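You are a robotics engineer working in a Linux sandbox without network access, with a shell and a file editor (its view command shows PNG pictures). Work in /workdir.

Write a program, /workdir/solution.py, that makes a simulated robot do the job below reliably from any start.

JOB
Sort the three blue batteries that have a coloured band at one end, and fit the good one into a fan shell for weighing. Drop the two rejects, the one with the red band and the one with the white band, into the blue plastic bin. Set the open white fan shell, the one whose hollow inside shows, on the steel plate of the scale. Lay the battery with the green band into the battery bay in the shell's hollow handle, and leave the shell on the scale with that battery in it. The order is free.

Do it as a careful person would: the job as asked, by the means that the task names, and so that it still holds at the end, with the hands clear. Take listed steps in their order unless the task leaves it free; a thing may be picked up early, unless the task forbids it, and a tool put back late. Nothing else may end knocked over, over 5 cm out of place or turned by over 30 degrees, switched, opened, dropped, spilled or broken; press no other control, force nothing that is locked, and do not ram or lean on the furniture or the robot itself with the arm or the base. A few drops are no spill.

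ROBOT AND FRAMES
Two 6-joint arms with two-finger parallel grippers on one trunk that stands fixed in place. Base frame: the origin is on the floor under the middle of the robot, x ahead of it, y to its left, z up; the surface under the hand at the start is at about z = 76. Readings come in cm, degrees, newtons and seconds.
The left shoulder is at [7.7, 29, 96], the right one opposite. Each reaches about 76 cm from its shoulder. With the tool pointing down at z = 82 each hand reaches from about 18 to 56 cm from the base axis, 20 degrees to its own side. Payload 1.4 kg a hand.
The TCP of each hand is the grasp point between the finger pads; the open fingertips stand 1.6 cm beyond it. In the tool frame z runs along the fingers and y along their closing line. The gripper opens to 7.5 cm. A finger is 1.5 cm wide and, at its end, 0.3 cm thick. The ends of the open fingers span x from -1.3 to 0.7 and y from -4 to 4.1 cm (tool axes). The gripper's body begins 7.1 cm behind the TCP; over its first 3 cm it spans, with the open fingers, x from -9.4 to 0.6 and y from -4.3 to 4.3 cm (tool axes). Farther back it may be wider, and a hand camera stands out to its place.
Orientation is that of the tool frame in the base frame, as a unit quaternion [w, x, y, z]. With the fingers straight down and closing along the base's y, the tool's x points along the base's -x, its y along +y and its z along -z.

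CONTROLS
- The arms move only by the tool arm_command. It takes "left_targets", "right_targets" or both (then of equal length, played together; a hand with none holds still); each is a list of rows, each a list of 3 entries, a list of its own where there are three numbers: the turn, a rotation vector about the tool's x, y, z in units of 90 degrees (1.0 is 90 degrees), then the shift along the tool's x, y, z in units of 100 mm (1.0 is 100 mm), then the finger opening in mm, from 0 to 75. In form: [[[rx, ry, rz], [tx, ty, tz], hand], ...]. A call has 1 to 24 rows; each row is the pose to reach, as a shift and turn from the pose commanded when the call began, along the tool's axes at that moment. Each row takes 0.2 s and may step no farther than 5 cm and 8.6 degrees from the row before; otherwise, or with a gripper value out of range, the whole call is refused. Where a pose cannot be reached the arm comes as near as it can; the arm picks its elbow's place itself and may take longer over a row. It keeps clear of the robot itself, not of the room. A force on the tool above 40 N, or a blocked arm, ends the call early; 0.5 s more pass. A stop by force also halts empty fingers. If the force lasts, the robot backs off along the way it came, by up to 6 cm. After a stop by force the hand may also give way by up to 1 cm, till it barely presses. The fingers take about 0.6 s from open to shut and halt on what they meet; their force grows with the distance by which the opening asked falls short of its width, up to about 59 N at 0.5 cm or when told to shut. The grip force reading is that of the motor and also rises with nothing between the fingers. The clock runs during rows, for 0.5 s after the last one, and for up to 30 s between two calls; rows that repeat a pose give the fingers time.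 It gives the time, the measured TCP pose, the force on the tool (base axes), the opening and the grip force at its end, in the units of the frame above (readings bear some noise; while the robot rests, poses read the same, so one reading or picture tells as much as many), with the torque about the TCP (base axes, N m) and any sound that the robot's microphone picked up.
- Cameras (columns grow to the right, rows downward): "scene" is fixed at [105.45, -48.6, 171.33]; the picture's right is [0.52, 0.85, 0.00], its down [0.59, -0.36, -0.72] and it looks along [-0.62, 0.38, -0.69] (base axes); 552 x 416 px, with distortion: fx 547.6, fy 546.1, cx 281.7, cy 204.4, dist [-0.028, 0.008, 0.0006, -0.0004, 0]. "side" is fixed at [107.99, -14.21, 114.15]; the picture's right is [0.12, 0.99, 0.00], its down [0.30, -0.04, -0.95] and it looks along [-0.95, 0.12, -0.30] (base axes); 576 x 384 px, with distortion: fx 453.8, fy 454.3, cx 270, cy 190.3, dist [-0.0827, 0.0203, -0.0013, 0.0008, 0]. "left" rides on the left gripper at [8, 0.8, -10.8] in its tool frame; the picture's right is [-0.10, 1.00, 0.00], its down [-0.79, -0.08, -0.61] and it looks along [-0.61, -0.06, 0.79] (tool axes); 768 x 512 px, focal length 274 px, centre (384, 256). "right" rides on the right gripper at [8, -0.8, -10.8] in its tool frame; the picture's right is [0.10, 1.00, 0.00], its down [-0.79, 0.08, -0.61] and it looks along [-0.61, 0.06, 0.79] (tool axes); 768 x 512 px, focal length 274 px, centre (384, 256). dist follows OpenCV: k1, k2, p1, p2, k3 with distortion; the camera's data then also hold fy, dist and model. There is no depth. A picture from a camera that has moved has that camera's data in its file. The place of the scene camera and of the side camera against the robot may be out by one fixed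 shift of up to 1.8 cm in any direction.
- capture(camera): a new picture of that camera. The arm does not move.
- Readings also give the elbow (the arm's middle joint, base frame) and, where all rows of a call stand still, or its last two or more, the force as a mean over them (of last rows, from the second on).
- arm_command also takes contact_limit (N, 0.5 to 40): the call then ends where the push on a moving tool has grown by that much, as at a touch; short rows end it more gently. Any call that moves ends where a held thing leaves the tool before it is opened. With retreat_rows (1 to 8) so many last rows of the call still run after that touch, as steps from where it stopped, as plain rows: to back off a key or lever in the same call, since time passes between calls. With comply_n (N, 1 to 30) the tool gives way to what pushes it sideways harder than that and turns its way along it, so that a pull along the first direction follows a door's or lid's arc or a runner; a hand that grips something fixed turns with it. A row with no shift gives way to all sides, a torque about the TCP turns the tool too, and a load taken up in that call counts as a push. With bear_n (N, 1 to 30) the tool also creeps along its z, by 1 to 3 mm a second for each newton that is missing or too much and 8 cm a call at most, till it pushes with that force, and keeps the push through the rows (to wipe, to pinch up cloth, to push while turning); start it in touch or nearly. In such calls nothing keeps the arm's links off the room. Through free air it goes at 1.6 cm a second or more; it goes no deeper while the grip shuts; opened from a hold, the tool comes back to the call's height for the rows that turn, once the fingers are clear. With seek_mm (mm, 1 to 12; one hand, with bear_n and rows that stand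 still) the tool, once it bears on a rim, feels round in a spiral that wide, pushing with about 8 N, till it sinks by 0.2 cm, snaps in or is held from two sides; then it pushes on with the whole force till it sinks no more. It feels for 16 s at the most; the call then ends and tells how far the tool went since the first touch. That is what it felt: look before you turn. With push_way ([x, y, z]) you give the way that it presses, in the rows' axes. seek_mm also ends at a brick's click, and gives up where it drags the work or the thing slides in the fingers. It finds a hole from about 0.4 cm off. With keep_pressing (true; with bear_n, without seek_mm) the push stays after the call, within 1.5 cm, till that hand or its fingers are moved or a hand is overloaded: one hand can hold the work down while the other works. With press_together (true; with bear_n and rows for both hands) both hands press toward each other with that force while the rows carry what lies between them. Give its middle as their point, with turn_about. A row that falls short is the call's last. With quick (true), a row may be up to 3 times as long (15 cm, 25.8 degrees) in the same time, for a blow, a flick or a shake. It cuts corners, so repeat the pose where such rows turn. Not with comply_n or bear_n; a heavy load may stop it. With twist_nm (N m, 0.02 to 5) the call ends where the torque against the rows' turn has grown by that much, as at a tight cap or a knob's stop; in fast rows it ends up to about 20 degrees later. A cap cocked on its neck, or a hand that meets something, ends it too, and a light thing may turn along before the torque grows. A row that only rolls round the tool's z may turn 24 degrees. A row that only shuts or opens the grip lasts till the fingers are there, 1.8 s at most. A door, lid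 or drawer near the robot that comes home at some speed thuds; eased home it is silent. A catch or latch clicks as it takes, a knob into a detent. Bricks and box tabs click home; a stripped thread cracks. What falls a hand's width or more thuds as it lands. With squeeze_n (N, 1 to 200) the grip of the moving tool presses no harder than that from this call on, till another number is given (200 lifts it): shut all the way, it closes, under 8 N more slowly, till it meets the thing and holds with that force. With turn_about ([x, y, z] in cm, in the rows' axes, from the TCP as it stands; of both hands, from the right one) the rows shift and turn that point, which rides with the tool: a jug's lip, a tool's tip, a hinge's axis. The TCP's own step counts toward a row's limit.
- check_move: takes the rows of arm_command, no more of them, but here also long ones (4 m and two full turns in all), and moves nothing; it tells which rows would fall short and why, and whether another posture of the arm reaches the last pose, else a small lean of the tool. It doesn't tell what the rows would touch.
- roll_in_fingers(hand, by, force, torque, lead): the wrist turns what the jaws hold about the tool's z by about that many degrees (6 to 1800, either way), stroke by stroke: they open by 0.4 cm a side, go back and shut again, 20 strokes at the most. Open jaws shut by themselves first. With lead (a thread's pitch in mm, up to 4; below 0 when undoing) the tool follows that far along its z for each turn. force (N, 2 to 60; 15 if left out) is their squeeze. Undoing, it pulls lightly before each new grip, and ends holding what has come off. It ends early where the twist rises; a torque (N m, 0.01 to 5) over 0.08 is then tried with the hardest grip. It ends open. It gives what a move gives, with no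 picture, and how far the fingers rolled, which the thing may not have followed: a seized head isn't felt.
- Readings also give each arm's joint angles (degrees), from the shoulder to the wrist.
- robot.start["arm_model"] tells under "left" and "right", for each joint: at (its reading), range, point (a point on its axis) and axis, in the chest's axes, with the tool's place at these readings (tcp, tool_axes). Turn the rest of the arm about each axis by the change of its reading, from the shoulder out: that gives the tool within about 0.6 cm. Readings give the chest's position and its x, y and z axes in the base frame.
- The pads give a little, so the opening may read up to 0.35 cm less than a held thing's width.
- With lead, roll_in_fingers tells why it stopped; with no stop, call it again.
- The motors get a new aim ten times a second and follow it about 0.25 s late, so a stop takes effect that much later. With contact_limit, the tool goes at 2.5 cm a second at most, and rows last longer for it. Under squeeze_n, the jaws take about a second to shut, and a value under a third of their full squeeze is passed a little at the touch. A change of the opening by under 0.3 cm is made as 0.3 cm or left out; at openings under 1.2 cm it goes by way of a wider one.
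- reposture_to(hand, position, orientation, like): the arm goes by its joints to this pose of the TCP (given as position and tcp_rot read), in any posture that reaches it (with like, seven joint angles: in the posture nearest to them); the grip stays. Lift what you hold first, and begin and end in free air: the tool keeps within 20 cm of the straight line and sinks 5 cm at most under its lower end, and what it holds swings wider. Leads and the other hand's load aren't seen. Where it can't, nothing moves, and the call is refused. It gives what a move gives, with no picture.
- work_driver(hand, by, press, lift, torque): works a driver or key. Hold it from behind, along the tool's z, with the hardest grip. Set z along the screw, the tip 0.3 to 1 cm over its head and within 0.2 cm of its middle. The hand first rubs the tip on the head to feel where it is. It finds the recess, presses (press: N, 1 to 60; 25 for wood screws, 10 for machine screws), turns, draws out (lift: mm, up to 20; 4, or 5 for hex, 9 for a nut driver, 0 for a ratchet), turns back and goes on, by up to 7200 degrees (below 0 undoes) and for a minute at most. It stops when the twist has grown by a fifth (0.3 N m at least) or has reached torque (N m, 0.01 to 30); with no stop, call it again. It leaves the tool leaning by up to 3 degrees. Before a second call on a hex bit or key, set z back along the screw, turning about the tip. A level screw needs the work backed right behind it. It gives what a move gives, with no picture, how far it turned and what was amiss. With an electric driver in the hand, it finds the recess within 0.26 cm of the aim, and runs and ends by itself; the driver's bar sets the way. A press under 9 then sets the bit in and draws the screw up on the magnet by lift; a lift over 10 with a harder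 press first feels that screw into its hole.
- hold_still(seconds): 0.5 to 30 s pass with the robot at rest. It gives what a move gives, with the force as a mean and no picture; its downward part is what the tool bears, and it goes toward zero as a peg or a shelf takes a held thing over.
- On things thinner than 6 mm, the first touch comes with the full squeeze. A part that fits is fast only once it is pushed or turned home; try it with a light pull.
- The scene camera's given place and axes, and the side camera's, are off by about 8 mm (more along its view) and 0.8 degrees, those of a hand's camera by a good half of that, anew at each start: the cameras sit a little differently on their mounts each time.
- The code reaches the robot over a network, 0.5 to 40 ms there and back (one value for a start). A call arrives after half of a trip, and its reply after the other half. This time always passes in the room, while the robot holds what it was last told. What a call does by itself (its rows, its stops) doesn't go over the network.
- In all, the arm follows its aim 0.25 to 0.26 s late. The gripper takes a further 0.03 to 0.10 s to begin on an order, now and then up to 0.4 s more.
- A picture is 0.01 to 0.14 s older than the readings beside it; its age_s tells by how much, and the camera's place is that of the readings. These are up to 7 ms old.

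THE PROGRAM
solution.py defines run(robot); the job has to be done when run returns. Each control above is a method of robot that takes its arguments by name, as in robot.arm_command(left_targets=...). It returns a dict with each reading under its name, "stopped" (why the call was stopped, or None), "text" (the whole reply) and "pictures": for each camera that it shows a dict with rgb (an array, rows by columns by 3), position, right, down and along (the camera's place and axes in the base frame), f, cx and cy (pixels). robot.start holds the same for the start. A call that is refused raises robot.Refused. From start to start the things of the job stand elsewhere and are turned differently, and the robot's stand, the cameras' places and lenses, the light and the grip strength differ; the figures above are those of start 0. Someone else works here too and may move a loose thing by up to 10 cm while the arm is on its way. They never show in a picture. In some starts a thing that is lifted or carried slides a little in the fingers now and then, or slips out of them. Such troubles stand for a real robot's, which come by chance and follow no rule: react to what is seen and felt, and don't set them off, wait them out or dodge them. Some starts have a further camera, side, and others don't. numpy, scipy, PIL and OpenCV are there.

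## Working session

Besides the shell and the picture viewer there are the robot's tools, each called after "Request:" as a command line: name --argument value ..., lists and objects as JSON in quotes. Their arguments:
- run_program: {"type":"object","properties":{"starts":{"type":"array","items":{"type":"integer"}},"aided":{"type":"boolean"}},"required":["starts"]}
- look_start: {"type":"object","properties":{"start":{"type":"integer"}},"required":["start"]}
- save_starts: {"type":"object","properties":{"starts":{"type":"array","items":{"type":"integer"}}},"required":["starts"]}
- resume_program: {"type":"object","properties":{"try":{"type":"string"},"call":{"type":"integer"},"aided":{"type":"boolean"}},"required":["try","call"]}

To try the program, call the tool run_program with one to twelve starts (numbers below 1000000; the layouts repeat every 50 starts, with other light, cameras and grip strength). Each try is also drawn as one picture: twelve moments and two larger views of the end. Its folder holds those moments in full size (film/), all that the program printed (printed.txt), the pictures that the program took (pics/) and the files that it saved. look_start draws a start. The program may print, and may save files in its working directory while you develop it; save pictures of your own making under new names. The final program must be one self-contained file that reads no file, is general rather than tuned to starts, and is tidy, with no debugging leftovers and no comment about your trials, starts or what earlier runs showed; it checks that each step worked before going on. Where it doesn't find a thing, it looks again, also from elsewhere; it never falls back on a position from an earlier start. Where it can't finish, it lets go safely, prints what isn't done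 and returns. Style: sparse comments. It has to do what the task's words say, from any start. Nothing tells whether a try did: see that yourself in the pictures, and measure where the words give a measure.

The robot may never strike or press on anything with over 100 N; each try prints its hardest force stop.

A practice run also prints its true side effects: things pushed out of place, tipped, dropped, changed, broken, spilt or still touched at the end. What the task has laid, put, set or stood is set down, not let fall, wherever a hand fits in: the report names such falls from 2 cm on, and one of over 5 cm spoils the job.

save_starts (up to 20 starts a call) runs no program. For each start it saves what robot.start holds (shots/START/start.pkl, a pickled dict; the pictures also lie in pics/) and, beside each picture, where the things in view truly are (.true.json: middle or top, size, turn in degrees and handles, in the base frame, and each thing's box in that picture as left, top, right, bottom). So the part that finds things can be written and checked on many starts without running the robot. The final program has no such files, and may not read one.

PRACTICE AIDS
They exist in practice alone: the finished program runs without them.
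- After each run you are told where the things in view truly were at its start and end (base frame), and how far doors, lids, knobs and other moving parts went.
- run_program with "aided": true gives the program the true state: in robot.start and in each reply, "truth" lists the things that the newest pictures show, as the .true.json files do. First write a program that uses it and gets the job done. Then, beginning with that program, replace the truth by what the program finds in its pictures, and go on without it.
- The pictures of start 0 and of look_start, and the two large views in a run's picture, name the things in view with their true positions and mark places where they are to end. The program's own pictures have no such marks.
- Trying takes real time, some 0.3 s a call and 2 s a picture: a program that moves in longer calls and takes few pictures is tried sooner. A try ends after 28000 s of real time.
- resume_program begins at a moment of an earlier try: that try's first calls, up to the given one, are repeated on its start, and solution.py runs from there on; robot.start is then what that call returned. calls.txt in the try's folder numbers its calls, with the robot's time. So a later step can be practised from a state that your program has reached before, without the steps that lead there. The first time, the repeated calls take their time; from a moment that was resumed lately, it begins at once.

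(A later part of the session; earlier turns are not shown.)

```bash
cd /workdir; sed -n 1,520p solution.py
```

```text
"""Bin the two rejected batteries, set the fan shell on the scale and lay the good battery in it.

Lengths are in cm and angles in degrees; a pose is a 4 x 4 matrix in the base frame.
"""
from collections import namedtuple
from itertools import product

import cv2
import numpy as np
from scipy.ndimage import gaussian_filter, gaussian_filter1d, map_coordinates
from scipy.spatial.transform import Rotation

TABLE = 76.0
BENCH = (14.0, 76.0, -48.0, 48.0)
COLOURS = ("red", "white", "green")

# Battery: origin in its middle, x toward the lead.
RADIUS, HALF_LENGTH, BAND = 0.9, 3.4, (-3.1, -2.05)

# Shell: origin under its middle, x toward the head.
HUB = np.array([6.96, 0.56, 2.6])
RIM_WIRE_SIDE = np.array([(-9.4, -0.17, 1.77), (-8.5, 0.55, 1.86), (-7.5, 1.21, 1.97), (-6.0, 1.96, 2.14),
                          (-5.0, 2.29, 2.25), (-4.0, 2.49, 2.31), (-2.5, 2.64, 2.36), (-1.0, 2.77, 2.4),
                          (1.5, 2.99, 2.48), (3.7, 3.11, 2.53)])
RIM_PLAIN_SIDE = np.array([(-0.4, -1.65, 2.39), (-2.5, -1.44, 2.33), (-4.0, -1.31, 2.28), (-5.0, -1.32, 2.22),
                           (-6.0, -1.45, 2.11), (-7.5, -1.91, 1.94), (-8.5, -2.35, 1.85), (-9.4, -2.86, 1.75)])
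COVER_EDGE = np.array([(3.83, 3.0, 2.6), (3.44, 0.5, 2.6), (3.06, -0.5, 2.6), (2.1, -1.05, 2.6), (0.8, -1.39, 2.6)])
BAY = np.array([-0.65, 0.6, 1.25])
RAIL_TOP = 1.18

# Scale: x away from the display. Bin: x along its length.
SCALE_SIZE, PAN_MIDDLE = np.array([22.0, 17.0, 1.8]), 1.8
BIN_SIZE = np.array([16.6, 12.2, 6.6])

# A finger's outline as the hand camera sees it, in the tool frame with y from its pad: up its back, down its far edge.
FINGER = np.array([(0.6, 2.6, -6.3), (0.67, 2.43, -5.37), (0.6, 0.77, -1.22), (0.62, 0.25, 1.5), (0.5, 0.13, 1.58),
                   (-0.4, 0.0, 1.5), (-1.7, 0.02, 0.3), (-4.96, 0.22, -3.5), (-7.5, 0.35, -6.3)])
FINGERTIP = 1.6


def turn(x=0.0, y=0.0, z=0.0):
    return Rotation.from_rotvec([x, y, z], degrees=True).as_matrix()


def turn_between(a, b):
    return Rotation.from_matrix(a[:3, :3].T @ b[:3, :3]).as_rotvec(degrees=True)


def pose(position=(0, 0, 0), axes=None):
    matrix = np.eye(4)
    matrix[:3, 3] = position
    if axes is not None:
        matrix[:3, :3] = axes
    return matrix


def flat(x, y, z, yaw):
    return pose((x, y, z), turn(z=yaw))


def raised(frame, height):
    return pose((0, 0, height)) @ frame


def backed(tool, distance):
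    return tool @ pose((0, 0, -distance))


def apply(frame, points):
    return np.asarray(points, float) @ frame[:3, :3].T + frame[:3, 3]


def carried(frames, points):
    return points @ frames[:, :3, :3].transpose(0, 2, 1) + frames[:, None, :3, 3]


def inverse(frame):
    return np.linalg.inv(frame)


def yaw_of(frame):
    return np.degrees(np.arctan2(frame[1, 0], frame[0, 0]))


def wrap(angle):
    return (angle + 180) % 360 - 180


def apart(a, b):
    return np.linalg.norm(a[:2, 3] - b[:2, 3])


def leans(frame):
    return frame[2, 2] < np.cos(np.radians(6))


def arc(centre, radius, start, end, count):
    angles = np.radians(np.linspace(start, end, count))
    return np.asarray(centre) + radius * np.column_stack([np.cos(angles), np.sin(angles), 0 * angles])


def rounded_box(length, width, radius, z):
    corners = [(1, 1), (-1, 1), (-1, -1), (1, -1)]
    return np.vstack([arc((a * (length / 2 - radius), b * (width / 2 - radius), z), radius, 90 * i, 90 * i + 90, 4)
                      for i, (a, b) in enumerate(corners)])


def grid(xs, ys):
    return np.array(list(product(xs, ys)), float)


def on_finger(points, gap, side):
    return np.asarray(points) * (1, side, 1) + (0, side * gap / 2, 0)


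class View:
    """One picture with its camera and its colour maps."""

    def __init__(self, picture, tool=None, gap=None):
        axes = np.column_stack([picture["right"], picture["down"], picture["along"]])
        self.camera = pose(picture["position"], Rotation.from_matrix(axes).as_matrix())
        self.tool, self.gap = tool, gap
        self.focal = np.array([picture["f"], picture.get("fy", picture["f"])])
        self.centre = np.array([picture["cx"], picture["cy"]])
        self.distortion = list(picture.get("dist", (0, 0)))[:2]
        rgb = cv2.GaussianBlur(picture["rgb"].astype(np.float32) / 255, (0, 0), 0.7)
        hue, saturation, value = cv2.split(cv2.cvtColor(rgb, cv2.COLOR_RGB2HSV))
        mat = (hue > 155) & (hue < 188) & (saturation > 0.4) & (value > 0.15)
        if mat.sum() > 2000:
            _, green, blue = np.median(rgb[mat], axis=0)
            rgb = rgb * np.float32([0.45 / green, 0.45 / green, 0.41 / blue])
        hue, saturation, value = cv2.split(cv2.cvtColor(rgb, cv2.COLOR_RGB2HSV))
        red, green, blue = cv2.split(rgb)
        self.darkness = 1 - np.sqrt(value)
        self.brightness = rgb.min(axis=2)
        self.blueness = (blue - green) / (cv2.GaussianBlur(blue + green, (0, 0), 3) + 0.05)
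        self.greenness = (green - blue) / (green + 0.05)
        self.greyness = np.minimum((red - green) / (red + green + 0.05), 0) + 1
        vivid = (saturation > 0.45) & (value > 0.15)
        self.masks = {
            "blue": vivid & (hue > 190) & (hue < 217),
            "bin": vivid & (hue > 214) & (hue < 250),
            "red": vivid & ((hue < 18) | (hue > 335)),
            "green": (saturation > 0.35) & (value > 0.12) & (hue > 85) & (hue < 153),
            "white": (saturation < 0.33) & (value > 0.45),
            "grey": saturation < 0.33,
            "mat": (saturation > 0.35) & (hue > 150) & (hue < 190),
        }
        self.hidden = np.zeros(value.shape, np.uint8)
        self.found = {}

    def mount(self, shift):
        """Move a hand camera by this shift in the tool frame, and blank out the gripper."""
        self.camera = pose(self.tool[:3, :3] @ shift) @ self.camera
        for side in (-1, 1):
            self.hide(self.project(apply(self.tool, on_finger(FINGER, self.gap, side))))
        self.hide(self.project(apply(self.tool, [(0.6, -30, -6), (0.6, 30, -6), (0.6, 30, -16), (0.6, -30, -16)])))

    def batteries(self, z, colour):
        if z not in self.found:
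            self.found[z] = find_batteries(self, z)
        return [guess for name, guess in self.found[z].items() if name == colour]

    def hide(self, outline):
        outline = np.rint(outline).astype(np.int32)
        cv2.fillPoly(self.hidden, [outline], 1)
        cv2.polylines(self.hidden, [outline], True, 1, 4)

    def hide_body(self, points):
        self.hide(cv2.convexHull(self.project(points).astype(np.float32))[:, 0])

    def project(self, points):
        local = apply(inverse(self.camera), points)
        xy = local[..., :2] / np.maximum(local[..., 2:], 0.5)
        r2 = np.minimum((xy ** 2).sum(axis=-1, keepdims=True), 2)
        return self.centre + self.focal * xy * (1 + self.distortion[0] * r2 + self.distortion[1] * r2 ** 2)

    def sample(self, image, pixels, outside=0.0):
        return map_coordinates(np.asarray(image, np.float32), [pixels[..., 1], pixels[..., 0]], order=1, cval=outside)

    def visible(self, pixels):
        return self.sample(self.hidden, pixels, outside=1) < 0.01

    def pixels_per_cm(self, point):
        return self.focal[0] / max(apply(inverse(self.camera), point)[2], 1)


class Plan:
    """A view redrawn from straight above at one height, for trying shapes at many places and turns."""

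    def __init__(self, view, z, step):
        self.view, self.z, self.step = view, z, step
        self.xs, self.ys = np.arange(*BENCH[:2], step), np.arange(*BENCH[2:], step)
        x, y = np.meshgrid(self.xs, self.ys, indexing="ij")
        self.pixels = view.project(np.dstack([x, y, np.full_like(x, z)]))
        self.seen = view.visible(self.pixels)

    def map(self, image):
        return self.view.sample(image, self.pixels) * self.seen

    def under(self, image, cells, yaws, shape):
        """Values of a map under a shape, indexed by cell, yaw and point of the shape."""
        turned = np.array([np.asarray(shape)[:, :2] @ turn(z=yaw)[:2, :2].T for yaw in yaws])
        offsets = np.rint(turned / self.step).astype(np.int32)
        pad = np.abs(offsets).max()
        padded = np.pad(image, pad)
        stride = np.array([padded.shape[1], 1], np.int32)
        return padded.ravel()[((cells + pad) @ stride)[:, None, None] + offsets @ stride]

    def peaks(self, score, cells, yaws, least, spacing, count):
        """The best (x, y, yaw, score), no two nearer than spacing."""
        found, best = [], score.max(axis=1)
        while len(found) < count and len(best) and best.max() > least:
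            i = best.argmax()
            found.append((self.xs[cells[i, 0]], self.ys[cells[i, 1]], yaws[score[i].argmax()], best[i]))
            best[np.linalg.norm(cells - cells[i], axis=1) * self.step < spacing] = -1
        return found


def along_line(line, spacing=0.3):
    """Edge points of a level polyline that has the bright side on its left: place, tangent, way to the dark side."""
    lengths = np.r_[0, np.cumsum(np.linalg.norm(np.diff(line, axis=0), axis=1))]
    stations = np.linspace(0, lengths[-1], max(2, int(lengths[-1] / spacing) + 1))
    points = np.column_stack([np.interp(stations, lengths, column) for column in line.T])
    tangents = np.diff(points, axis=0)
    return np.stack([(points[1:] + points[:-1]) / 2, tangents, np.cross(tangents, (0, 0, 1))], axis=1)


def shell_edges():
    lines = [RIM_WIRE_SIDE, COVER_EDGE, RIM_PLAIN_SIDE,
             np.vstack([(0.2, -1.85, 2.6), arc(HUB, 2.8, -90, 90, 19), (4.0, 3.28, 2.6)])]
    for start in (15, 105, 195, 285):
        vent = np.vstack([arc(HUB, 1.53, start + 60, start, 5), arc(HUB, 0.63, start, start + 60, 3)])
        lines.append(np.vstack([vent, vent[:1]]))
    return np.vstack([along_line(line) for line in lines])


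SHELL_EDGES = shell_edges()


def battery_edges(view, frame):
    """The borders of the blue sleeve as this view sees them."""
    eye = apply(inverse(frame), view.camera[:3, 3])
    facing, limb = np.arctan2(eye[2], eye[1]), np.arccos(RADIUS / max(np.hypot(eye[1], eye[2]), 1))
    axis = np.array([1.0, 0, 0])
    radial = lambda angle: np.array([0, np.cos(angle), np.sin(angle)])
    edges = [(x * axis + RADIUS * radial(a), axis, radial(a))
             for a in (facing - limb, facing + limb) for x in np.linspace(BAND[1] + 0.25, HALF_LENGTH - 0.4, 14)]
    end_shows = eye[0] > HALF_LENGTH
    for a in facing + np.linspace(-0.9, 0.9, 9):
        edges.append((BAND[1] * axis + RADIUS * radial(a), radial(a + np.pi / 2), -axis))
        edges.append(((HALF_LENGTH - 0.03) * axis + (RADIUS - 0.03) * radial(a + np.pi * end_shows),
                      radial(a + np.pi / 2), axis))
    return np.array(edges)


def around(line, centre, spacing):
    edges = along_line(line, spacing)
    edges[:, 2] = edges[:, 0] - centre
    return edges


def finger_edges(view, _):
    return np.vstack([around(on_finger(FINGER[1:-1], view.gap, side), on_finger((-1, 0.2, -2), view.gap, side), 0.2)
                      for side in (-1, 1)])


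def silhouette_edges(corners):
    """Edge finder for a convex body."""
    def edges(view, frame):
        order = cv2.convexHull(view.project(apply(frame, corners)).astype(np.float32), returnPoints=False).ravel()
        return around(corners[np.r_[order, order[0]]], corners.mean(axis=0), 0.6)
    return edges


SCALE_CORNERS = np.vstack([rounded_box(22, 17, 2, 1.8), rounded_box(21.6, 16.6, 2, 1.3)])
BIN_CORNERS = np.vstack([rounded_box(15.9, 12.4, 1, 6.6), rounded_box(15.9, 12.4, 1, 5.9),
                         rounded_box(14, 10.4, 0.6, 0)])

# For each kind of thing: the map that falls off at its edges, the least step there, and its edge finder.
MODELS = {
    "fingers": ("darkness", 0.02, finger_edges),
    "battery": ("blueness", 0.025, battery_edges),
    "shell": ("brightness", 0.025, lambda *_: SHELL_EDGES),
    "scale": ("greyness", 0.04, silhouette_edges(SCALE_CORNERS)),
    "bin": ("blueness", 0.04, silhouette_edges(BIN_CORNERS)),
}


def fit_edges(view, kind, place, spread, reach, start=0.0):
    """Fit the parameters of place(), which have this spread about zero, to the edges in the picture.

    Returns them with the share of the model in view and the share of that which lies on an edge.
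    """
    feature, least, edges = MODELS[kind]
    spread = np.asarray(spread, float)
    x = np.zeros(len(spread)) + start
    for share in (1, 1, 0.6, 0.35, 0.2, 0, 0):
        frame = place(x)
        points, tangents, outward = edges(view, frame).transpose(1, 0, 2)
        pixels = view.project(apply(frame, points))
        normals = (view.project(apply(frame, points + 0.05 * tangents)) - pixels)[:, ::-1] * (1, -1)
        normals /= np.linalg.norm(normals, axis=1, keepdims=True) + 1e-9
        away = view.project(apply(frame, points + 0.05 * outward)) - pixels
        normals *= np.sign((normals * away).sum(axis=1, keepdims=True))
        span = max(share * reach * view.pixels_per_cm(frame[:3, 3]), 3)
        steps = np.arange(-span - 2, span + 2.01, 0.25)
        probes = pixels[:, None] + steps[:, None] * normals[:, None]
        fall = -4 * gaussian_filter1d(view.sample(getattr(view, feature), probes), 2.5, axis=1, order=1, mode="nearest")
        clear = view.visible(probes)
        fall[cv2.dilate((~clear).astype(np.uint8), np.ones((1, 13))) > 0] = 0
        best = (fall * np.exp(-0.5 * (steps / span) ** 2)).argmax(axis=1)
        seen = clear[:, len(steps) // 2]
        hit = seen & (fall[np.arange(len(best)), best] > least)
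        offsets = steps[best][hit]
        if hit.sum() < 8:
            return x, seen.mean(), 0.0
        slopes = np.column_stack([
            ((view.project(apply(place(x + 1e-3 * step), points[hit])) - pixels[hit]) * normals[hit]).sum(axis=1) * 1e3
            for step in np.eye(len(x))])
        change = np.zeros(len(x))
        for scale in (span, span / 2, span / 3, span / 3):
            weights = 1 / (1 + ((offsets - slopes @ change) / scale) ** 2) ** 2 / (span / 2.5) ** 2
            change = np.linalg.solve(slopes.T @ (weights[:, None] * slopes) + np.diag(spread ** -2),
                                     slopes.T @ (weights * offsets) - x / spread ** 2)
        x = x + change
    return x, seen.mean(), (np.abs(offsets) < 1.5).sum() / seen.sum()


class Sighting:
    """A thing lying level, fitted together with the camera's tilt, or a leaning thing at the tilt given."""

    def __init__(self, view, kind, guess, tilt=(0, 0)):
        pivot = pose((guess if view.tool is None else view.tool)[:3, 3])
        if leans(guess):
            lying = lambda x: pose(x[:3]) @ guess @ pose(axes=turn(x[4], x[5], x[3]))
            tilt_of, start, spread = lambda x: tilt, 0, (3, 3, 0.6, 20, 10, 6)
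        else:
            lying = lambda x: flat(*(guess[:3, 3] + x[:3]), yaw_of(guess) + x[3])
            tilt_of, start = lambda x: x[4:], np.r_[0, 0, 0, 0, tilt]
            spread = (3, 3, 0.4, 20, *[0.8 if view.tool is None else 3.0] * 2)
        place = lambda x: pivot @ pose(axes=turn(*tilt_of(x))) @ inverse(pivot) @ lying(x)
        reach = 2.5 if kind in ("scale", "bin") else 0.9
        x, self.shown, self.support = fit_edges(view, kind, place, spread, reach, start)
        self.guess, self.pose, self.as_seen, self.tilt = guess, lying(x), place(x), tilt_of(x)
        self.merit = (self.support - 0.1 * leans(guess)) * self.shown ** 0.3


def fit_free(view, kind, guesses, spread):
    """The best pose near any of the guesses, with its share in view and its support."""
    fits = []
    for guess in guesses:
        place = lambda x: guess @ pose(x[:3], turn(*x[3:]))
        x, shown, support = fit_edges(view, kind, place, spread, 0.7)
        fits.append((place(x), shown, support))
    return max(fits, key=lambda fit: fit[2] * fit[1] ** 0.3)


def battery_skin(view, frame, xs, angles):
    """Pixels on a battery's surface, by place along it and by angle from the side that faces the camera."""
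    eye = apply(inverse(frame), view.camera[:3, 3])
    x, angle = np.meshgrid(xs, np.arctan2(eye[2], eye[1]) + np.radians(angles), indexing="ij")
    return view.project(apply(frame, np.dstack([x, RADIUS * np.cos(angle), RADIUS * np.sin(angle)])))


def shows_band(view, frame, colour):
    """Whether this band is at one end, and the battery stops at the other."""
    band = battery_skin(view, frame, (-2.8, -2.55, -2.3), np.linspace(-40, 40, 7))
    end_shows = apply(inverse(frame), view.camera[:3, 3])[0] > HALF_LENGTH
    beyond = battery_skin(view, frame, (3.8, 4.0, 4.2), np.linspace(-30, 30, 5) + 180 * end_shows)
    seen = view.visible(band)
    paint = view.masks["grey" if colour == "white" else colour]
    goes_on = view.sample(view.masks["blue"] | view.masks["green"] & (view.greenness > 0.2), beyond).mean() >= 0.5
    return seen.sum() >= 4 and view.sample(paint, band[seen]).mean() > 0.3 and not goes_on


def leads_across(view, frame):
    """The places along a battery's sleeve where a lead lies on it."""
    xs = np.arange(BAND[1] + 1.0, HALF_LENGTH - 0.3, 0.05)
    pixels = battery_skin(view, frame, xs, np.linspace(-45, 45, 7))
    lead = (view.sample(view.greyness, pixels) > 0.7) & (view.sample(view.brightness, pixels) < 0.3)
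    lead &= view.visible(pixels)
    return xs[lead.any(axis=1)] if lead.any(axis=0).sum() >= 4 else []


def find_batteries(view, z=TABLE, in_bin=False):
    """Rough poses, by colour, of the blue bodies that have a band at one end."""
    plan = Plan(view, z + 1.5, 0.25)
    blue = plan.map(view.masks["blue"])
    cells, yaws = np.argwhere(cv2.blur(blue, (3, 3)) > 0.4), np.arange(0, 360, 10)
    mean = lambda image, shape: plan.under(image, cells, yaws, shape).mean(axis=2)
    body = mean(blue, grid((-1.5, -0.5, 0.5, 1.5, 2.6), (-0.4, 0, 0.4)))
    if not in_bin:
        body -= 0.7 * mean(blue, grid((-1, 1, 2.5), (-2.3, 2.3)))
    candidates = []
    for colour in COLOURS:
        shaded = in_bin and colour == "white"
        band = plan.map(view.masks["grey"] & (view.brightness > 0.2) if shaded else view.masks[colour])
        score = mean(band, grid((-2.8, -2.4), (-0.45, 0, 0.45)))
        score -= 0.8 * mean(band, [(-4.4, -0.8), (-4.4, 0.8), (-2.6, -2), (-2.6, 2), (-3.8, -1.8), (-3.8, 1.8)])
        candidates += [(peak, colour) for peak in plan.peaks(np.maximum(body, 0) * score, cells, yaws, 0.42, 3, 2)]
    found = {}
    for (x, y, yaw, _), colour in sorted(candidates, key=lambda candidate: -candidate[0][3]):
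        guess = flat(x, y, z + RADIUS, yaw)
        if colour not in found and all(apart(guess, other) > 1.5 for other in found.values()):
            found[colour] = guess
    return found


def find_shell(view, z=TABLE):
    """Rough poses of a white head with dark vents that has a handle."""
    plan = Plan(view, z + 2.5, 0.2)
    bright = cv2.GaussianBlur(plan.map(view.brightness), (0, 0), 0.8)
    cells = np.argwhere(cv2.blur(plan.map(view.masks["white"]), (15, 15)) > 0.3)
    ring = np.sort(plan.under(bright, cells, [0], arc((0, 0, 0), 2.1, 0, 330, 12)), axis=2)[..., 2]
    vents = plan.under(bright, cells, [0], arc((0, 0, 0), 1.1, 0, 345, 24)).mean(axis=2)
    body = plan.map(~(view.masks["mat"] | view.masks["green"]) & (view.brightness > 0.12))
    middle = np.array([(-8.6, -0.9), (-7.5, -0.3), (-6, 0.3), (-4, 0.6), (-2, 0.6), (0, 0.6), (2, 0.6)]) - HUB[:2]
    inside = np.vstack([middle - (0, 1.1), middle, middle + (0, 1.1)])
    outside = np.vstack([middle - (0, 3.2), middle + (0, 3.2)])
    hollow = np.array([(3.1, 2.3), (2.9, 1.3), (2.8, 0.3), (2.3, -0.5)]) - HUB[:2]
    edges = np.vstack([along_line(line) for line in (RIM_WIRE_SIDE, COVER_EDGE, RIM_PLAIN_SIDE)])
    rim, _, inward = edges.transpose(1, 0, 2)
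    inward = inward / np.linalg.norm(inward, axis=1, keepdims=True)
    yaws, guesses = np.arange(0, 360, 3), []
    for x, y, _, _ in plan.peaks((ring - vents) / (ring + 0.2), cells, [0], 0.1, 3, 3):
        cell = np.rint((np.array([[x, y]]) - BENCH[::2]) / plan.step).astype(int)
        mean = lambda image, shape: plan.under(image, cell, yaws, shape).mean(axis=2)[0]
        cover = mean(bright, hollow + (1.4, 0))
        score = 2 * mean(body, inside) - 0.7 * mean(body, outside) + (cover - mean(bright, hollow)) / (cover + 0.1)
        frames = np.array([flat(x, y, z, yaw) @ pose((-HUB[0], -HUB[1], 0)) for yaw in yaws])
        beside = lambda offset: view.sample(view.brightness, view.project(carried(frames, rim + offset * inward)))
        on_rim = np.max([beside(offset) for offset in (-0.3, -0.1, 0.1)], axis=0)
        contrast = np.clip(on_rim - beside(0.6), -0.1, 0.2).mean(axis=1)
        best = {gaussian_filter1d(merit, 1, mode="wrap").argmax() for merit in (score, contrast)}
        guesses += [frames[i] for i in best]
    return guesses


def propped(frame):
    """Poses of a shell that is about there but leans on something."""
    level = flat(*frame[:2, 3], TABLE + 1.1, yaw_of(frame))
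    return [level @ pose((0, y, 0), turn(x=roll) @ turn(y=pitch))
            for y, roll, pitch in product((-1.6, 0, 1.6), (-27, -12, 12, 27), (-7, 7))]


def find_box(view, mask, size, height, yaws):
    """Rough poses of a rectangle of one colour that stands on the mat."""
    plan = Plan(view, TABLE + height, 1.0)
    colour, mat = (plan.map(view.masks[name]) + 0.4 * ~plan.seen for name in (mask, "mat"))
    cells = np.argwhere(cv2.blur(colour, (7, 7)) > 0.45)
    inside = grid(np.linspace(-1, 1, 7), np.linspace(-1, 1, 5)) * (size[:2] / 2 - 1)
    margin = along_line(rounded_box(size[0] + 3, size[1] + 3, 2, 0)[np.r_[0:16, 0]], 3)[:, 0]
    mean = lambda image, shape: plan.under(image, cells, yaws, shape).mean(axis=2)
    score = mean(colour, inside) + 0.6 * mean(mat, margin)
    return [flat(x, y, TABLE, yaw) for x, y, yaw, _ in plan.peaks(score, cells, yaws, 0.85, 8, 1)]


def find_post(views, near=None):
    """The foot of the dark column that stands out most; in doubt, of the one that is in the way near this pose."""
    xs, ys = np.arange(44, 76), np.arange(-60, 60)
    spots = grid(xs, ys)
    feet = np.column_stack([spots, np.full(len(spots), TABLE)])
    columns = feet + np.arange(2, 30, 2)[:, None, None] * (0, 0, 1)
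    score = np.zeros(len(spots))
    for view in views:
        def dark(points):
            pixels = view.project(points)
            return np.where(view.visible(pixels), view.sample(view.darkness, pixels), np.nan)
        ray = (feet - view.camera[:3, 3]) * (1, 1, 0)
        ray /= np.linalg.norm(ray, axis=1, keepdims=True)
        across = np.cross(ray, (0, 0, 1))
        beside = np.fmax(dark(columns - 5 * across), dark(columns + 5 * across))
        step = np.clip(np.minimum(dark(columns - across), dark(columns + across)) - beside, -0.15, 0.15)
        foot = np.mean([dark(feet + k * ray) - dark(feet - (k + 4) * ray) for k in (-1, 0, 1, 2)], axis=0)
        evidence = np.nansum(step, axis=0) / np.maximum(np.isfinite(step).sum(axis=0), 8)
        evidence += 0.4 * np.nan_to_num(np.clip(foot, -0.2, 0.2))
        score += evidence if view.tool is None else 0.5 * evidence
    score = gaussian_filter(score.reshape(len(xs), len(ys)), 0.8).ravel()
    if near is not None:
        distances = np.linalg.norm(spots - near[:2, 3], axis=1)
        score -= 0.004 * np.clip(distances, 12, 50) + (distances < 8)
    return flat(*spots[score.argmax()], TABLE, 0)


def camera_shift(view):
    """How far a hand camera sits from its given place, judged by where it sees the fingers, or None."""
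    x, _, support = fit_edges(view, "fingers", lambda x: view.tool @ pose(x), (0.5, 0.5, 0.5), 1.2)
    return -x if support > 0.7 else None


# Arm: where its first axis meets the shoulder's height, its links, and the wrist's centre in the tool frame.
SHOULDER = {"left": (6.0, 30.0, 96.0), "right": (6.0, -30.0, 96.0)}
SHOULDER_OFFSET, UPPER_ARM, FOREARM, WRIST_LINK, ELBOW_OFFSET = 2.0, 26.4, 25.23, 7.4, 13.77
WRIST = np.array([-4.33, 0.0, -16.66])
STRETCH = 50.0  # With a straighter elbow the hand is slow to settle.
DOWN = np.diag([-1.0, 1.0, -1.0])
WIDE = 7.5


class Setback(Exception):
    """A step did not go as planned."""


def postures(hand, tools):
    """Bearing, reach and height of the wrist from the shoulder, then its pitch, sway and roll."""
    x, y, z = (tools[:, :3, :3] @ WRIST + tools[:, :3, 3] - SHOULDER[hand]).T
    bearing = np.degrees(np.arctan2(y, x))
    wrist = Rotation.from_euler("z", -bearing[:, None], degrees=True) * Rotation.from_matrix(tools[:, :3, :3] @ DOWN)
    return np.column_stack([bearing, np.hypot(x, y), z, wrist.as_euler("YXZ", degrees=True)])


def tool_in(hand, posture):
    heading = turn(z=posture[0])
    axes = heading @ Rotation.from_euler("YXZ", posture[3:], degrees=True).as_matrix() @ DOWN
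    return pose(SHOULDER[hand] + heading @ (posture[1], 0, posture[2]) - axes @ WRIST, axes)


def reserve(hand, tools):
    """About how many degrees each tool pose keeps from the arm's limits."""
```

```bash
cd /workdir; sed -n 520,960p solution.py
```

```text
    """About how many degrees each tool pose keeps from the arm's limits."""
    _, reach, height, pitch, sway, roll = postures(hand, tools).T
    out = reach - SHOULDER_OFFSET + WRIST_LINK * np.sin(np.radians(pitch))
    up = height + WRIST_LINK * np.cos(np.radians(pitch))
    span = np.hypot(out, up)
    bend = np.arccos(np.clip((span ** 2 - UPPER_ARM ** 2 - FOREARM ** 2) / (2 * UPPER_ARM * FOREARM), -1, 1))
    lift = np.degrees(np.arctan2(out, up) - np.arctan2(FOREARM * np.sin(bend), UPPER_ARM + FOREARM * np.cos(bend)))
    flex = 180 + pitch - lift - np.degrees(bend) - ELBOW_OFFSET
    return np.min([8 * (STRETCH - span), 118 - abs(roll), 88 - abs(flex), 88 - abs(sway),
                   160 - np.degrees(bend), lift + 88], axis=0)


def within_reach(hand, tool):
    """The tool pose, leaned outward or rolled back as little as it takes for the arm to reach it."""
    if reserve(hand, tool[None])[0] > 1:
        return tool
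    heading = turn(z=postures(hand, tool[None])[0, 0])
    changes = sorted(product(range(25), range(-9, 10, 3)), key=lambda change: change[0] + abs(change[1]))
    options = np.array([pose(tool[:3, 3], heading @ turn(y=-lean) @ heading.T @ tool[:3, :3] @ turn(z=roll))
                        for lean, roll in changes])
    reachable = reserve(hand, options) > 1
    if not reachable.any():
        raise Setback(f"the {hand} arm cannot reach that pose")
    return options[reachable.argmax()]


def block(xs, ys, zs, spacing):
    """Points that fill a box."""
    spans = [np.linspace(low, high, int((high - low) / spacing) + 2) for low, high in (xs, ys, zs)]
    return np.array(list(product(*spans)))


BODIES = {"battery": block((-HALF_LENGTH, HALF_LENGTH), (-RADIUS, RADIUS), (-RADIUS, RADIUS), 1.9),
          "shell": block((-9.75, 9.75), (-3.3, 3.3), (0, 2.6), 2.7)}


def kind_of(name):
    return "battery" if name in COLOURS else name


def fingertips(gap):
    tip = block((-0.45, 0.6), (0, 0.25), (FINGERTIP, FINGERTIP), 2)
    return np.vstack([on_finger(tip, gap, side) for side in (-1, 1)])


def hand_points(gap, load=None, hold=None):
    """Points over the fingers, the gripper's body, the camera, the wrist and any load, in the tool frame."""
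    far_edge = lambda z: np.interp(z, (-7.1, 1.6), (-8.4, -0.45))
    thickness = lambda z: np.interp(z, FINGER[:5, 2], FINGER[:5, 1])
    sections = [block((far_edge(z), 0.6), (0, thickness(z)), (z, z), 1.5) for z in np.linspace(FINGERTIP, -6, 7)]
    finger = np.unique(np.vstack([*sections, block((-9.6, -7), (0, 2.6), (-5.4, -5.4), 1.5)]), axis=0)
    return np.vstack([on_finger(finger, gap, -1), on_finger(finger, gap, 1),
                      block((-9.4, 0.6), (-6.5, 6.5), (-10.1, -7.1), 3.1),
                      block((5.8, 10.2), (-2.8, 2.8), (-13, -8.6), 3),
                      block((-8, -0.7), (-3.6, 3.6), (-21, -13), 4.1),
                      apply(hold, BODIES[kind_of(load)]) if load else np.empty((0, 3))])


def wrist_motors(hand, tools):
    """Points over the motors that share the wrist's bearing and pitch, but not its sway and roll."""
    motors = np.vstack([block((4, 10.3), (-3, 3), (-3, 5), 3.2), block((-4, 4), (-4, 4), (4, 11), 8)])
    axes = Rotation.from_euler("ZY", postures(hand, tools)[:, [0, 3]], degrees=True).as_matrix()
    return motors @ axes.transpose(0, 2, 1) + carried(tools, WRIST[None])


def route(hand, start, end):
    """Poses from start to end as the joints would swing them, but at an evenly changing height."""
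    a, b = postures(hand, np.array([start, end]))
    sweep = np.hypot(np.radians(b[0] - a[0]) * max(a[1], b[1]), np.linalg.norm(b[1:3] - a[1:3]))
    count = int(max(sweep / 3, (np.linalg.norm(b[3:] - a[3:]) + abs(b[0] - a[0]) / 2) / 7)) + 1
    poses = [tool_in(hand, posture) for posture in np.linspace(a, b, count + 1)]
    for frame, height in zip(poses, np.linspace(start[2, 3], end[2, 3], count + 1)):
        frame[2, 3] = height
    return poses[1:]


class Arm:
    """One arm with its camera, and what it holds."""

    def __init__(self, robot, hand):
        self.robot, self.hand = robot, hand
        self.read(robot.start)
        self.command, self.opening = self.tool, WIDE
        self.camera_shifts, self.tilt = [], np.zeros(2)
        self.load = self.hold = self.grip = None

    def read(self, reply):
        w, x, y, z = reply[self.hand + "_tcp_rot"]
        self.tool = pose(reply[self.hand + "_position"], Rotation.from_quat([x, y, z, w]).as_matrix())
        self.gap, self.force = reply[self.hand + "_finger_gap"], reply[self.hand + "_force"]

    def look(self, picture=None):
        view = View(picture or self.robot.capture(camera=self.hand)["pictures"][self.hand], self.tool, self.gap)
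        shift = camera_shift(view) if self.gap > WIDE - 0.3 else None
        if shift is not None:
            self.camera_shifts.append(shift)
        view.mount(np.median(self.camera_shifts or [np.zeros(3)], axis=0))
        return view

    def aim(self, tools):
        """The readings at which the tool truly has these poses, going by the tilt last seen."""
        tools = np.array(tools)
        tools[..., :3, :3] = turn(*self.tilt) @ tools[..., :3, :3]
        return tools

    def cloud(self, tools, points):
        """These points of the hand, and those of the wrist's motors, at each of the tool poses."""
        return np.concatenate([carried(tools, points), wrist_motors(self.hand, tools)], axis=1)

    def follow(self, poses, stride=4.5, **options):
        poses, path = [within_reach(self.hand, frame) for frame in poses], []
        for a, b in zip([self.command] + poses, poses):
            shift, rotation = b[:3, 3] - a[:3, 3], turn_between(a, b)
            count = int(max(np.linalg.norm(shift) / stride, np.linalg.norm(rotation) / 8.4)) + 1
            shares = np.arange(1, count + 1) / count
            path += [pose(a[:3, 3] + share * shift, a[:3, :3] @ turn(*share * rotation)) for share in shares]
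        path.append(path[-1])
        for first in range(0, len(path), 24):
            part = path[first:first + 24]
            rows = [[list(turn_between(self.command, frame) / 90),
                     list(apply(inverse(self.command), frame[:3, 3]) / 10), 10.0 * self.opening] for frame in part]
            reply = self.robot.arm_command(**{self.hand + "_targets": rows}, **options)
            self.read(reply)
            self.command = part[-1]
            if reply["stopped"]:
                self.command = self.tool
                raise Setback(f"the {self.hand} arm stopped: {reply['stopped']}")
            if "out of reach" in reply["text"] and self.miss(self.command) > 1:
                self.command = self.tool
        if self.miss(path[-1]) > 4:
            self.command = self.tool
            raise Setback(f"the {self.hand} arm fell short")

    def miss(self, target):
        return np.linalg.norm(target[:3, 3] - self.tool[:3, 3])

    def move(self, target, tries=1, tolerance=0.12):
        """Bring the readings to the target in a straight line, allowing for how far the arm trails its command."""
        for _ in range(tries):
            trail = self.command[:3, 3] - self.tool[:3, 3]
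            axes = target[:3, :3] @ self.tool[:3, :3].T @ self.command[:3, :3]
            self.follow([pose(target[:3, 3] + np.clip(trail, (-1, -1, -1.2), (1, 1, 2)), axes)], stride=2)
            if self.miss(target) < tolerance:
                return

    def open_to(self, opening, **options):
        self.opening = opening
        self.follow([self.command] * 2, **options)

    def set_down(self, target):
        self.move(raised(target, 1), tries=3, tolerance=0.2)
        self.lower_until_borne(raised(target, -1), 0.4)

    def lower_until_borne(self, target, step):
        """Come down to the target's height, or until something bears the tool."""
        while self.tool[2, 3] > target[2, 3] + 0.15:
            before = self.tool[2, 3]
            asked = np.clip(before - target[2, 3], 0.4, step)
            self.follow([raised(self.command, -asked)])
            pressing = self.force[2] > 3.5 or self.command[2, 3] < self.tool[2, 3] - 1.6
            if pressing and before - self.tool[2, 3] < asked / 2:
                return


HOVER = 9.0
HOPELESS = 30.0
SHELF = (pose((3, 0, 89)), np.array([13.0, 40.0, 3.0]))
SEAT = flat(*BAY, 180)
LEAD = np.outer(np.arange(HALF_LENGTH, 16, 0.5), (1, 0, 0))

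# Half sizes about each thing's origin; the shell, the scale and the bin have theirs on the underside.
EXTENTS = {"battery": (HALF_LENGTH, RADIUS, RADIUS), "shell": (9.75, 3.3, 2.6), "scale": (11.0, 8.5, 1.8),
           "bin": (8.0, 6.2, 6.6), "leads": (10.0, 8.0, 13.0), "post": (4.0, 4.0, 100.0)}

# A way to grip: the opening before and after, the squeeze, the gaps of a sound hold, how far the fingertips reach
# below the spot, and how far the tool may tilt about the thing's length.
Grip = namedtuple("Grip", "opening squeeze gaps depth tilt")
ROUND_BATTERY = Grip(3.5, 25, (1.45, 2.05), 0.7, 24)
ABOVE_RAILS = Grip(2.6, 15, (1.2, 2.05), 0.1, 6)
ROUND_SHELL = Grip(WIDE, 20, (4.0, 6.0), 0.8, 12)
BY_WALL = Grip(2.6, 20, (-1.0, 1.0), 0.5, 33)

LABELS = {"shell": "fan shell", **{colour: f"{colour}-banded battery" for colour in COLOURS}}
REJECTS = ("red", "white")
STEPS = {"red": "in the bin", "white": "in the bin", "shell": "on the scale", "green": "in the battery bay"}


class OutOfReach(Setback):
    """No arm can both take a thing and put it where it belongs."""


class Goals:
    """Poses in which a thing may be put, each with a cost, and the things on which it then rests."""

    def __init__(self, options, on=()):
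        self.frames, self.costs = map(np.array, zip(*options))
        self.on = on

    def at(self, place):
        return Goals(zip(place @ self.frames, self.costs), self.on)


def label(name):
    return LABELS.get(name, name)


def box_distance(points, frame, half):
    excess = np.abs(apply(inverse(frame), points))[..., :len(half)] - half
    return np.linalg.norm(np.maximum(excess, 0), axis=-1) + np.minimum(excess.max(axis=-1), 0)


def grasp_spots(name, grip, leads):
    if grip is ROUND_SHELL:
        return [(pose((1.0, 0.55, 1.3)), 0), (pose((3.5, 0.55, 1.3)), 0.7), (pose((-2.0, 0.62, 1.3)), 3)]
    if grip is BY_WALL:
        return [(flat(-2.3, -1.55, 1.9, -5), 5), (flat(0, 2.95, 1.9, 5), 5)]
    offsets = (-0.5, 0.0, 0.5, 1.2, 2.0) if name == "green" else (-2.0, -1.2, 0.0, 0.5, 1.2, 2.0)
    on_lead = lambda x: np.exp(-(np.subtract(leads, x) / 1.5) ** 2).max(initial=0)
    return [(pose((x, 0, 0)), (x - 0.4) ** 2 / 2 + 6 * on_lead(x)) for x in offsets]


def grasps(name, grips, leads):
    """Each way to hold a thing: the grip, its pose in the tool frame, the tool poses that lead there, their costs."""
    floor, leeway = (0.3, 0.8) if name == "shell" else (0.1 - RADIUS, 0.15)
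    spots = [(grip, *spot) for grip in grips for spot in grasp_spots(name, grip, leads)]
    for (grip, spot, cost), flip, lean in product(spots, (0, 180), range(-20, 31, 5)):
        tips, sides = fingertips(grip.opening), np.arange(-grip.tilt, grip.tilt + 1, 3)
        upright = pose(axes=turn(z=flip) @ turn(y=-lean) @ DOWN)
        upright = backed(upright, (-apply(upright, tips)[:, 2].min() - grip.depth) / -upright[2, 2])
        takes = np.array([spot @ pose(axes=turn(x=side)) @ upright for side in sides])
        shortfalls = np.maximum(floor - carried(takes, tips)[..., 2].min(axis=1), 0)
        takes = np.array([backed(take, shortfall / -take[2, 2]) for take, shortfall in zip(takes, shortfalls)])
        cost += 2 * (name in REJECTS and flip == 180)  # In the bin a lead on the camera's side could catch on it.
        costs = cost + (lean / 18) ** 2 + (2.4 * sides / grip.tilt) ** 2 / (1 if name in COLOURS else 3)
        yield grip, inverse(spot @ upright), takes, costs + (shortfalls / leeway) ** 2


def bin_goals():
    """Poses for a reject in the bin, best where the rim does not bend its lead up into the gripper."""
    options = []
    for x, y, yaw, pitch, roll in product((-2, 0, 2), (0, -2, 2), range(0, 360, 15), (-15, 0, 15, 28), (0, -20, 20)):
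        frame = flat(0, 0, 0, yaw) @ pose((x, y, 1.9 + abs(pitch) / 25), turn(y=-pitch) @ turn(x=roll))
        lead = apply(frame, LEAD)
        at_rim = lead[(box_distance(lead, pose(), BIN_SIZE[:2] / 2) > 0).argmax()]
        options.append((frame, max(BIN_SIZE[2] + 1 - at_rim[2], 0) * 0.7 + abs(y) / 10))
    return Goals(options)


def strain(arm, tools):
    """The cost of working at these tool poses and hovering behind them, as far as the joints go."""
    least = np.minimum(reserve(arm.hand, tools), reserve(arm.hand, backed(tools, HOVER)))
    return np.where(least > 1, 6 * np.exp(-np.maximum(least, 0) / 5), np.inf)


def tilted(tools):
    return (np.degrees(np.arccos(np.clip(-tools[:, 2, 2], -1, 1))) / 25) ** 2


class Job:
    def __init__(self, robot):
        self.robot = robot
        self.arms = [Arm(robot, "left"), Arm(robot, "right")]
        self.things = {}
        self.done, self.lost = set(), set()
        self.postponed = {}
        self.begun, self.failed = [], []
        self.near_edge = None

    # Finding things

    def over(self, name, frame, margin=0.0):
        return name in self.things and box_distance(frame[:3, 3], self.things[name], EXTENTS[name][:2]) < margin

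    def guesses(self, view, name):
        if name == "scale":
            return find_box(view, "grey", SCALE_SIZE, SCALE_SIZE[2], np.arange(-40, 41, 5))
        if name == "bin":
            return [guess @ flat(0, 0, 0, yaw) for guess in find_box(view, "bin", BIN_SIZE, 4, np.arange(0, 180, 10))
                    for yaw in (0, 45, 90, 135)]
        at = lambda z: find_shell(view, z) if name == "shell" else view.batteries(z, name)
        found = [guess for guess in at(TABLE) if not self.over("scale", guess, -1.5) and not self.over("bin", guess)]
        found += [guess for guess in at(TABLE + SCALE_SIZE[2]) if self.over("scale", guess, 1.5)]
        if name == "shell" and name in self.lost:
            found += [leaning for guess in at(TABLE + 1) for leaning in propped(guess)]
        if name == "white" and "shell" in self.done:
            # Lying in the white shell, any battery may seem to have a white band.
            found = [guess for guess in found if not self.over("shell", guess, 4)]
        return found

    def fit(self, view, name, guesses, tilt=(0, 0), shown=0.5, support=0.58):
        """The best sighting of a thing near any of these poses, or None."""
        kind = kind_of(name)
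        sightings = [Sighting(view, kind, guess, tilt) for guess in guesses]
        sightings = [s for s in sightings if s.shown >= shown and s.support >= support and s.pose[2, 2] > 0.7
                     and (kind != "battery" or shows_band(view, s.as_seen, name))]
        return max(sightings, key=lambda s: s.merit, default=None)

    def find(self, view, name, **limits):
        return self.fit(view, name, self.guesses(view, name), **limits)

    def survey(self, views, names):
        """Note where most of the views agree that these things are; returns the names that none shows."""
        missing = []
        for name in names:
            seen = [s for s in (self.find(view, name, shown=0.6) for view in views) if s]
            groups = [[b for b in seen if apart(a.pose, b.pose) < 6] for a in seen]
            if not groups:
                missing.append(name)
                continue
            group = max(groups, key=lambda group: sum(s.support for s in group))
            best = max(group, key=lambda s: s.support * s.shown)
            x, y = np.mean([s.pose[:2, 3] for s in group], axis=0)
            self.things[name] = pose((x, y, best.guess[2, 3]), best.pose[:3, :3])
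            if name == "scale" and self.near_edge is None:
                self.near_edge = x - SCALE_SIZE[0] / 2  # The table surely reaches as far as the scale on it.
        return missing

    def note_post(self, views):
        """Find the post, once each view is brought into line with the others by where it shows the bin."""
        agreed = self.things.get("bin")
        for view in views if agreed is not None else ():
            seen = self.find(view, "bin", shown=0.6)
            if seen and apart(seen.pose, agreed) < 6:
                view.camera = pose(agreed[:3, 3] - seen.pose[:3, 3]) @ seen.pose @ inverse(seen.as_seen) @ view.camera
        self.things["post"] = find_post(views, agreed)

    def fixed_view(self, camera, pictures=None):
        return View((pictures or self.robot.capture(camera=camera)["pictures"])[camera])

    def fixed_views(self, pictures=None):
        cameras = [camera for camera in ("scene", "side") if camera in self.robot.start["pictures"]]
        return [self.fixed_view(camera, pictures) for camera in cameras]

    def overview(self):
        for arm in self.arms:
            self.park(arm)
        return self.fixed_views() + [arm.look() for arm in self.arms]

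    def search(self, *names):
        """Look for those things that aren't known: with the arms out of the way, then from several places."""
        missing = [name for name in names if name not in self.things]
        self.lost.update(missing)
        missing = missing and self.survey(self.overview(), missing)
        for arm, (x, y, yaw) in product(self.arms, [(36, 24, 0), (42, 6, -40), (30, 6, -10), (28, 16, -110)]):
            if missing:
                side = 1 if arm.hand == "left" else -1
                self.make_way(arm)
                self.travel(arm, pose((x, side * y, TABLE + 18), turn(z=side * yaw) @ DOWN), WIDE)
                view = arm.look()
                missing = self.survey([view], missing)
                self.done.update(name for name in missing if self.binned(view, name))
                missing = [name for name in missing if name not in self.things]
        if missing:
            raise Setback("could not find the " + " or the ".join(map(label, missing)))

    def sight(self, arm, name, view=None, **limits):
        """Fit a thing where it was last seen or else anywhere in the hand camera's picture."""
        view = view or arm.look()
        seen = self.fit(view, name, [self.things[name]], arm.tilt, **limits)
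        if not seen or seen.support < 0.75:
            guesses = [self.things[name], *self.guesses(view, name)]
            guesses += propped(self.things[name]) if name == "shell" and name in self.lost else []
            afresh = self.fit(view, name, guesses, **limits)
            seen = max(filter(None, (seen, afresh)), key=lambda s: s.merit, default=None)
        if not seen or seen.support < 0.65:
            nearby = [self.things[name] @ flat(x, y, 0, yaw)
                      for x, y, yaw in product((-2, 0, 2), (-2.4, -1.2, 0, 1.2, 2.4), (-12, 0, 12))]
            seen = self.fit(view, name, nearby, arm.tilt, **{**limits, "support": 0.65}) or seen
        if not seen:
            del self.things[name]
            raise Setback(f"the {label(name)} is not where it was")
        self.things[name], arm.tilt = seen.pose, seen.tilt
        return seen

    def note_neighbours(self, view, name):
        for other in list(self.things):
            if other not in (name, "post", *self.done) and apart(self.things[other], view.tool) < 25:
                seen = self.find(view, other, shown=0.65, support=0.7)
                if seen and apart(seen.pose, view.tool) < 22:
                    self.things[other] = seen.pose

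    def binned(self, view, name):
        """Whether the picture shows this reject in the bin; if so its place is noted."""
        found = find_batteries(view, TABLE + 0.6, in_bin=True).get(name) if name in REJECTS else None
        if found is None or not self.over("bin", found):
            return False
        self.things[name] = found
        return True

    def off_centre(self):
        return apart(self.things["scale"] @ pose((PAN_MIDDLE, 0, 0)), self.things["shell"])

    def lead_under_scale(self, battery):
        gaps = box_distance(apply(battery, LEAD), self.things["scale"], EXTENTS["scale"][:2])
        return gaps.min() < 4 and not self.over("scale", battery)

    # Keeping clear

    def clearance(self, cloud, ignore=()):
        """How far each set of points keeps from everything known."""
        least = 3 * box_distance(cloud, *SHELF)
        for name, frame in self.things.items():
            if name in ignore:
                continue
            half = np.array(EXTENTS[kind_of(name)])
            distance = box_distance(cloud, frame, half)
            if name == "bin":
                inside = -box_distance(cloud, frame, half[:2] - 1)
                dips_in = np.take_along_axis(inside, cloud[..., 2].argmin(axis=1)[:, None], axis=1) > -0.5
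                distance = np.where(dips_in, np.maximum(inside, cloud[..., 2] - TABLE - half[2]), distance)
            # The post is known only roughly, so it counts from farther away.
            least = np.minimum(least, (distance - 1) / 3 if name == "post" else distance)
        return least.min(axis=1)

    def cheapest(self, arm, points, tools, costs, ignore, limit=HOPELESS):
        """The cost and the index of the best tool pose, once nearby things and earlier failures count too."""
        costs = costs + sum(2 * np.exp(-np.linalg.norm(tools - tool, axis=(1, 2)) / 2)
                            for hand, tool in self.failed if hand == arm.hand)
        best = np.inf, 0
        for batch in np.array_split(np.argsort(costs), len(costs) // 30 + 1):
            if costs[batch[0]] >= min(best[0], limit):
                break
            clouds = [arm.cloud(backed(tools[batch], back), points) for back in (0, 5)]
            room = np.minimum(*(self.clearance(cloud, ignore) for cloud in clouds))
            best = min(best, *zip(costs[batch] + 8 * np.exp(-room / 0.6), batch))
        return best

    def travel(self, arm, target, opening=None):
        """Swing to the target, as low and as directly as the things on the way allow."""
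        def room(tools):
            cloud = arm.cloud(tools, hand_points(arm.gap if arm.load else WIDE, arm.load, arm.hold))
            least = self.clearance(cloud, (arm.load,))
            if "bin" in self.things and self.done.intersection(REJECTS):
                least = np.minimum(least, box_distance(cloud, self.things["bin"], EXTENTS["leads"]).min(axis=1) / 3)
            return least

        ends = np.array([arm.command, target])
        room_at_ends, best = room(ends), None
        # A battery goes high enough for its lead to hang clear.
        heights = (11, 14, 18, 22) if arm.load in COLOURS and apart(*ends) > 6 else (0, 5, 7, 9.5, 12, 16, 22)
        for inward, height in product((0, 6, -5, 12), heights):
```

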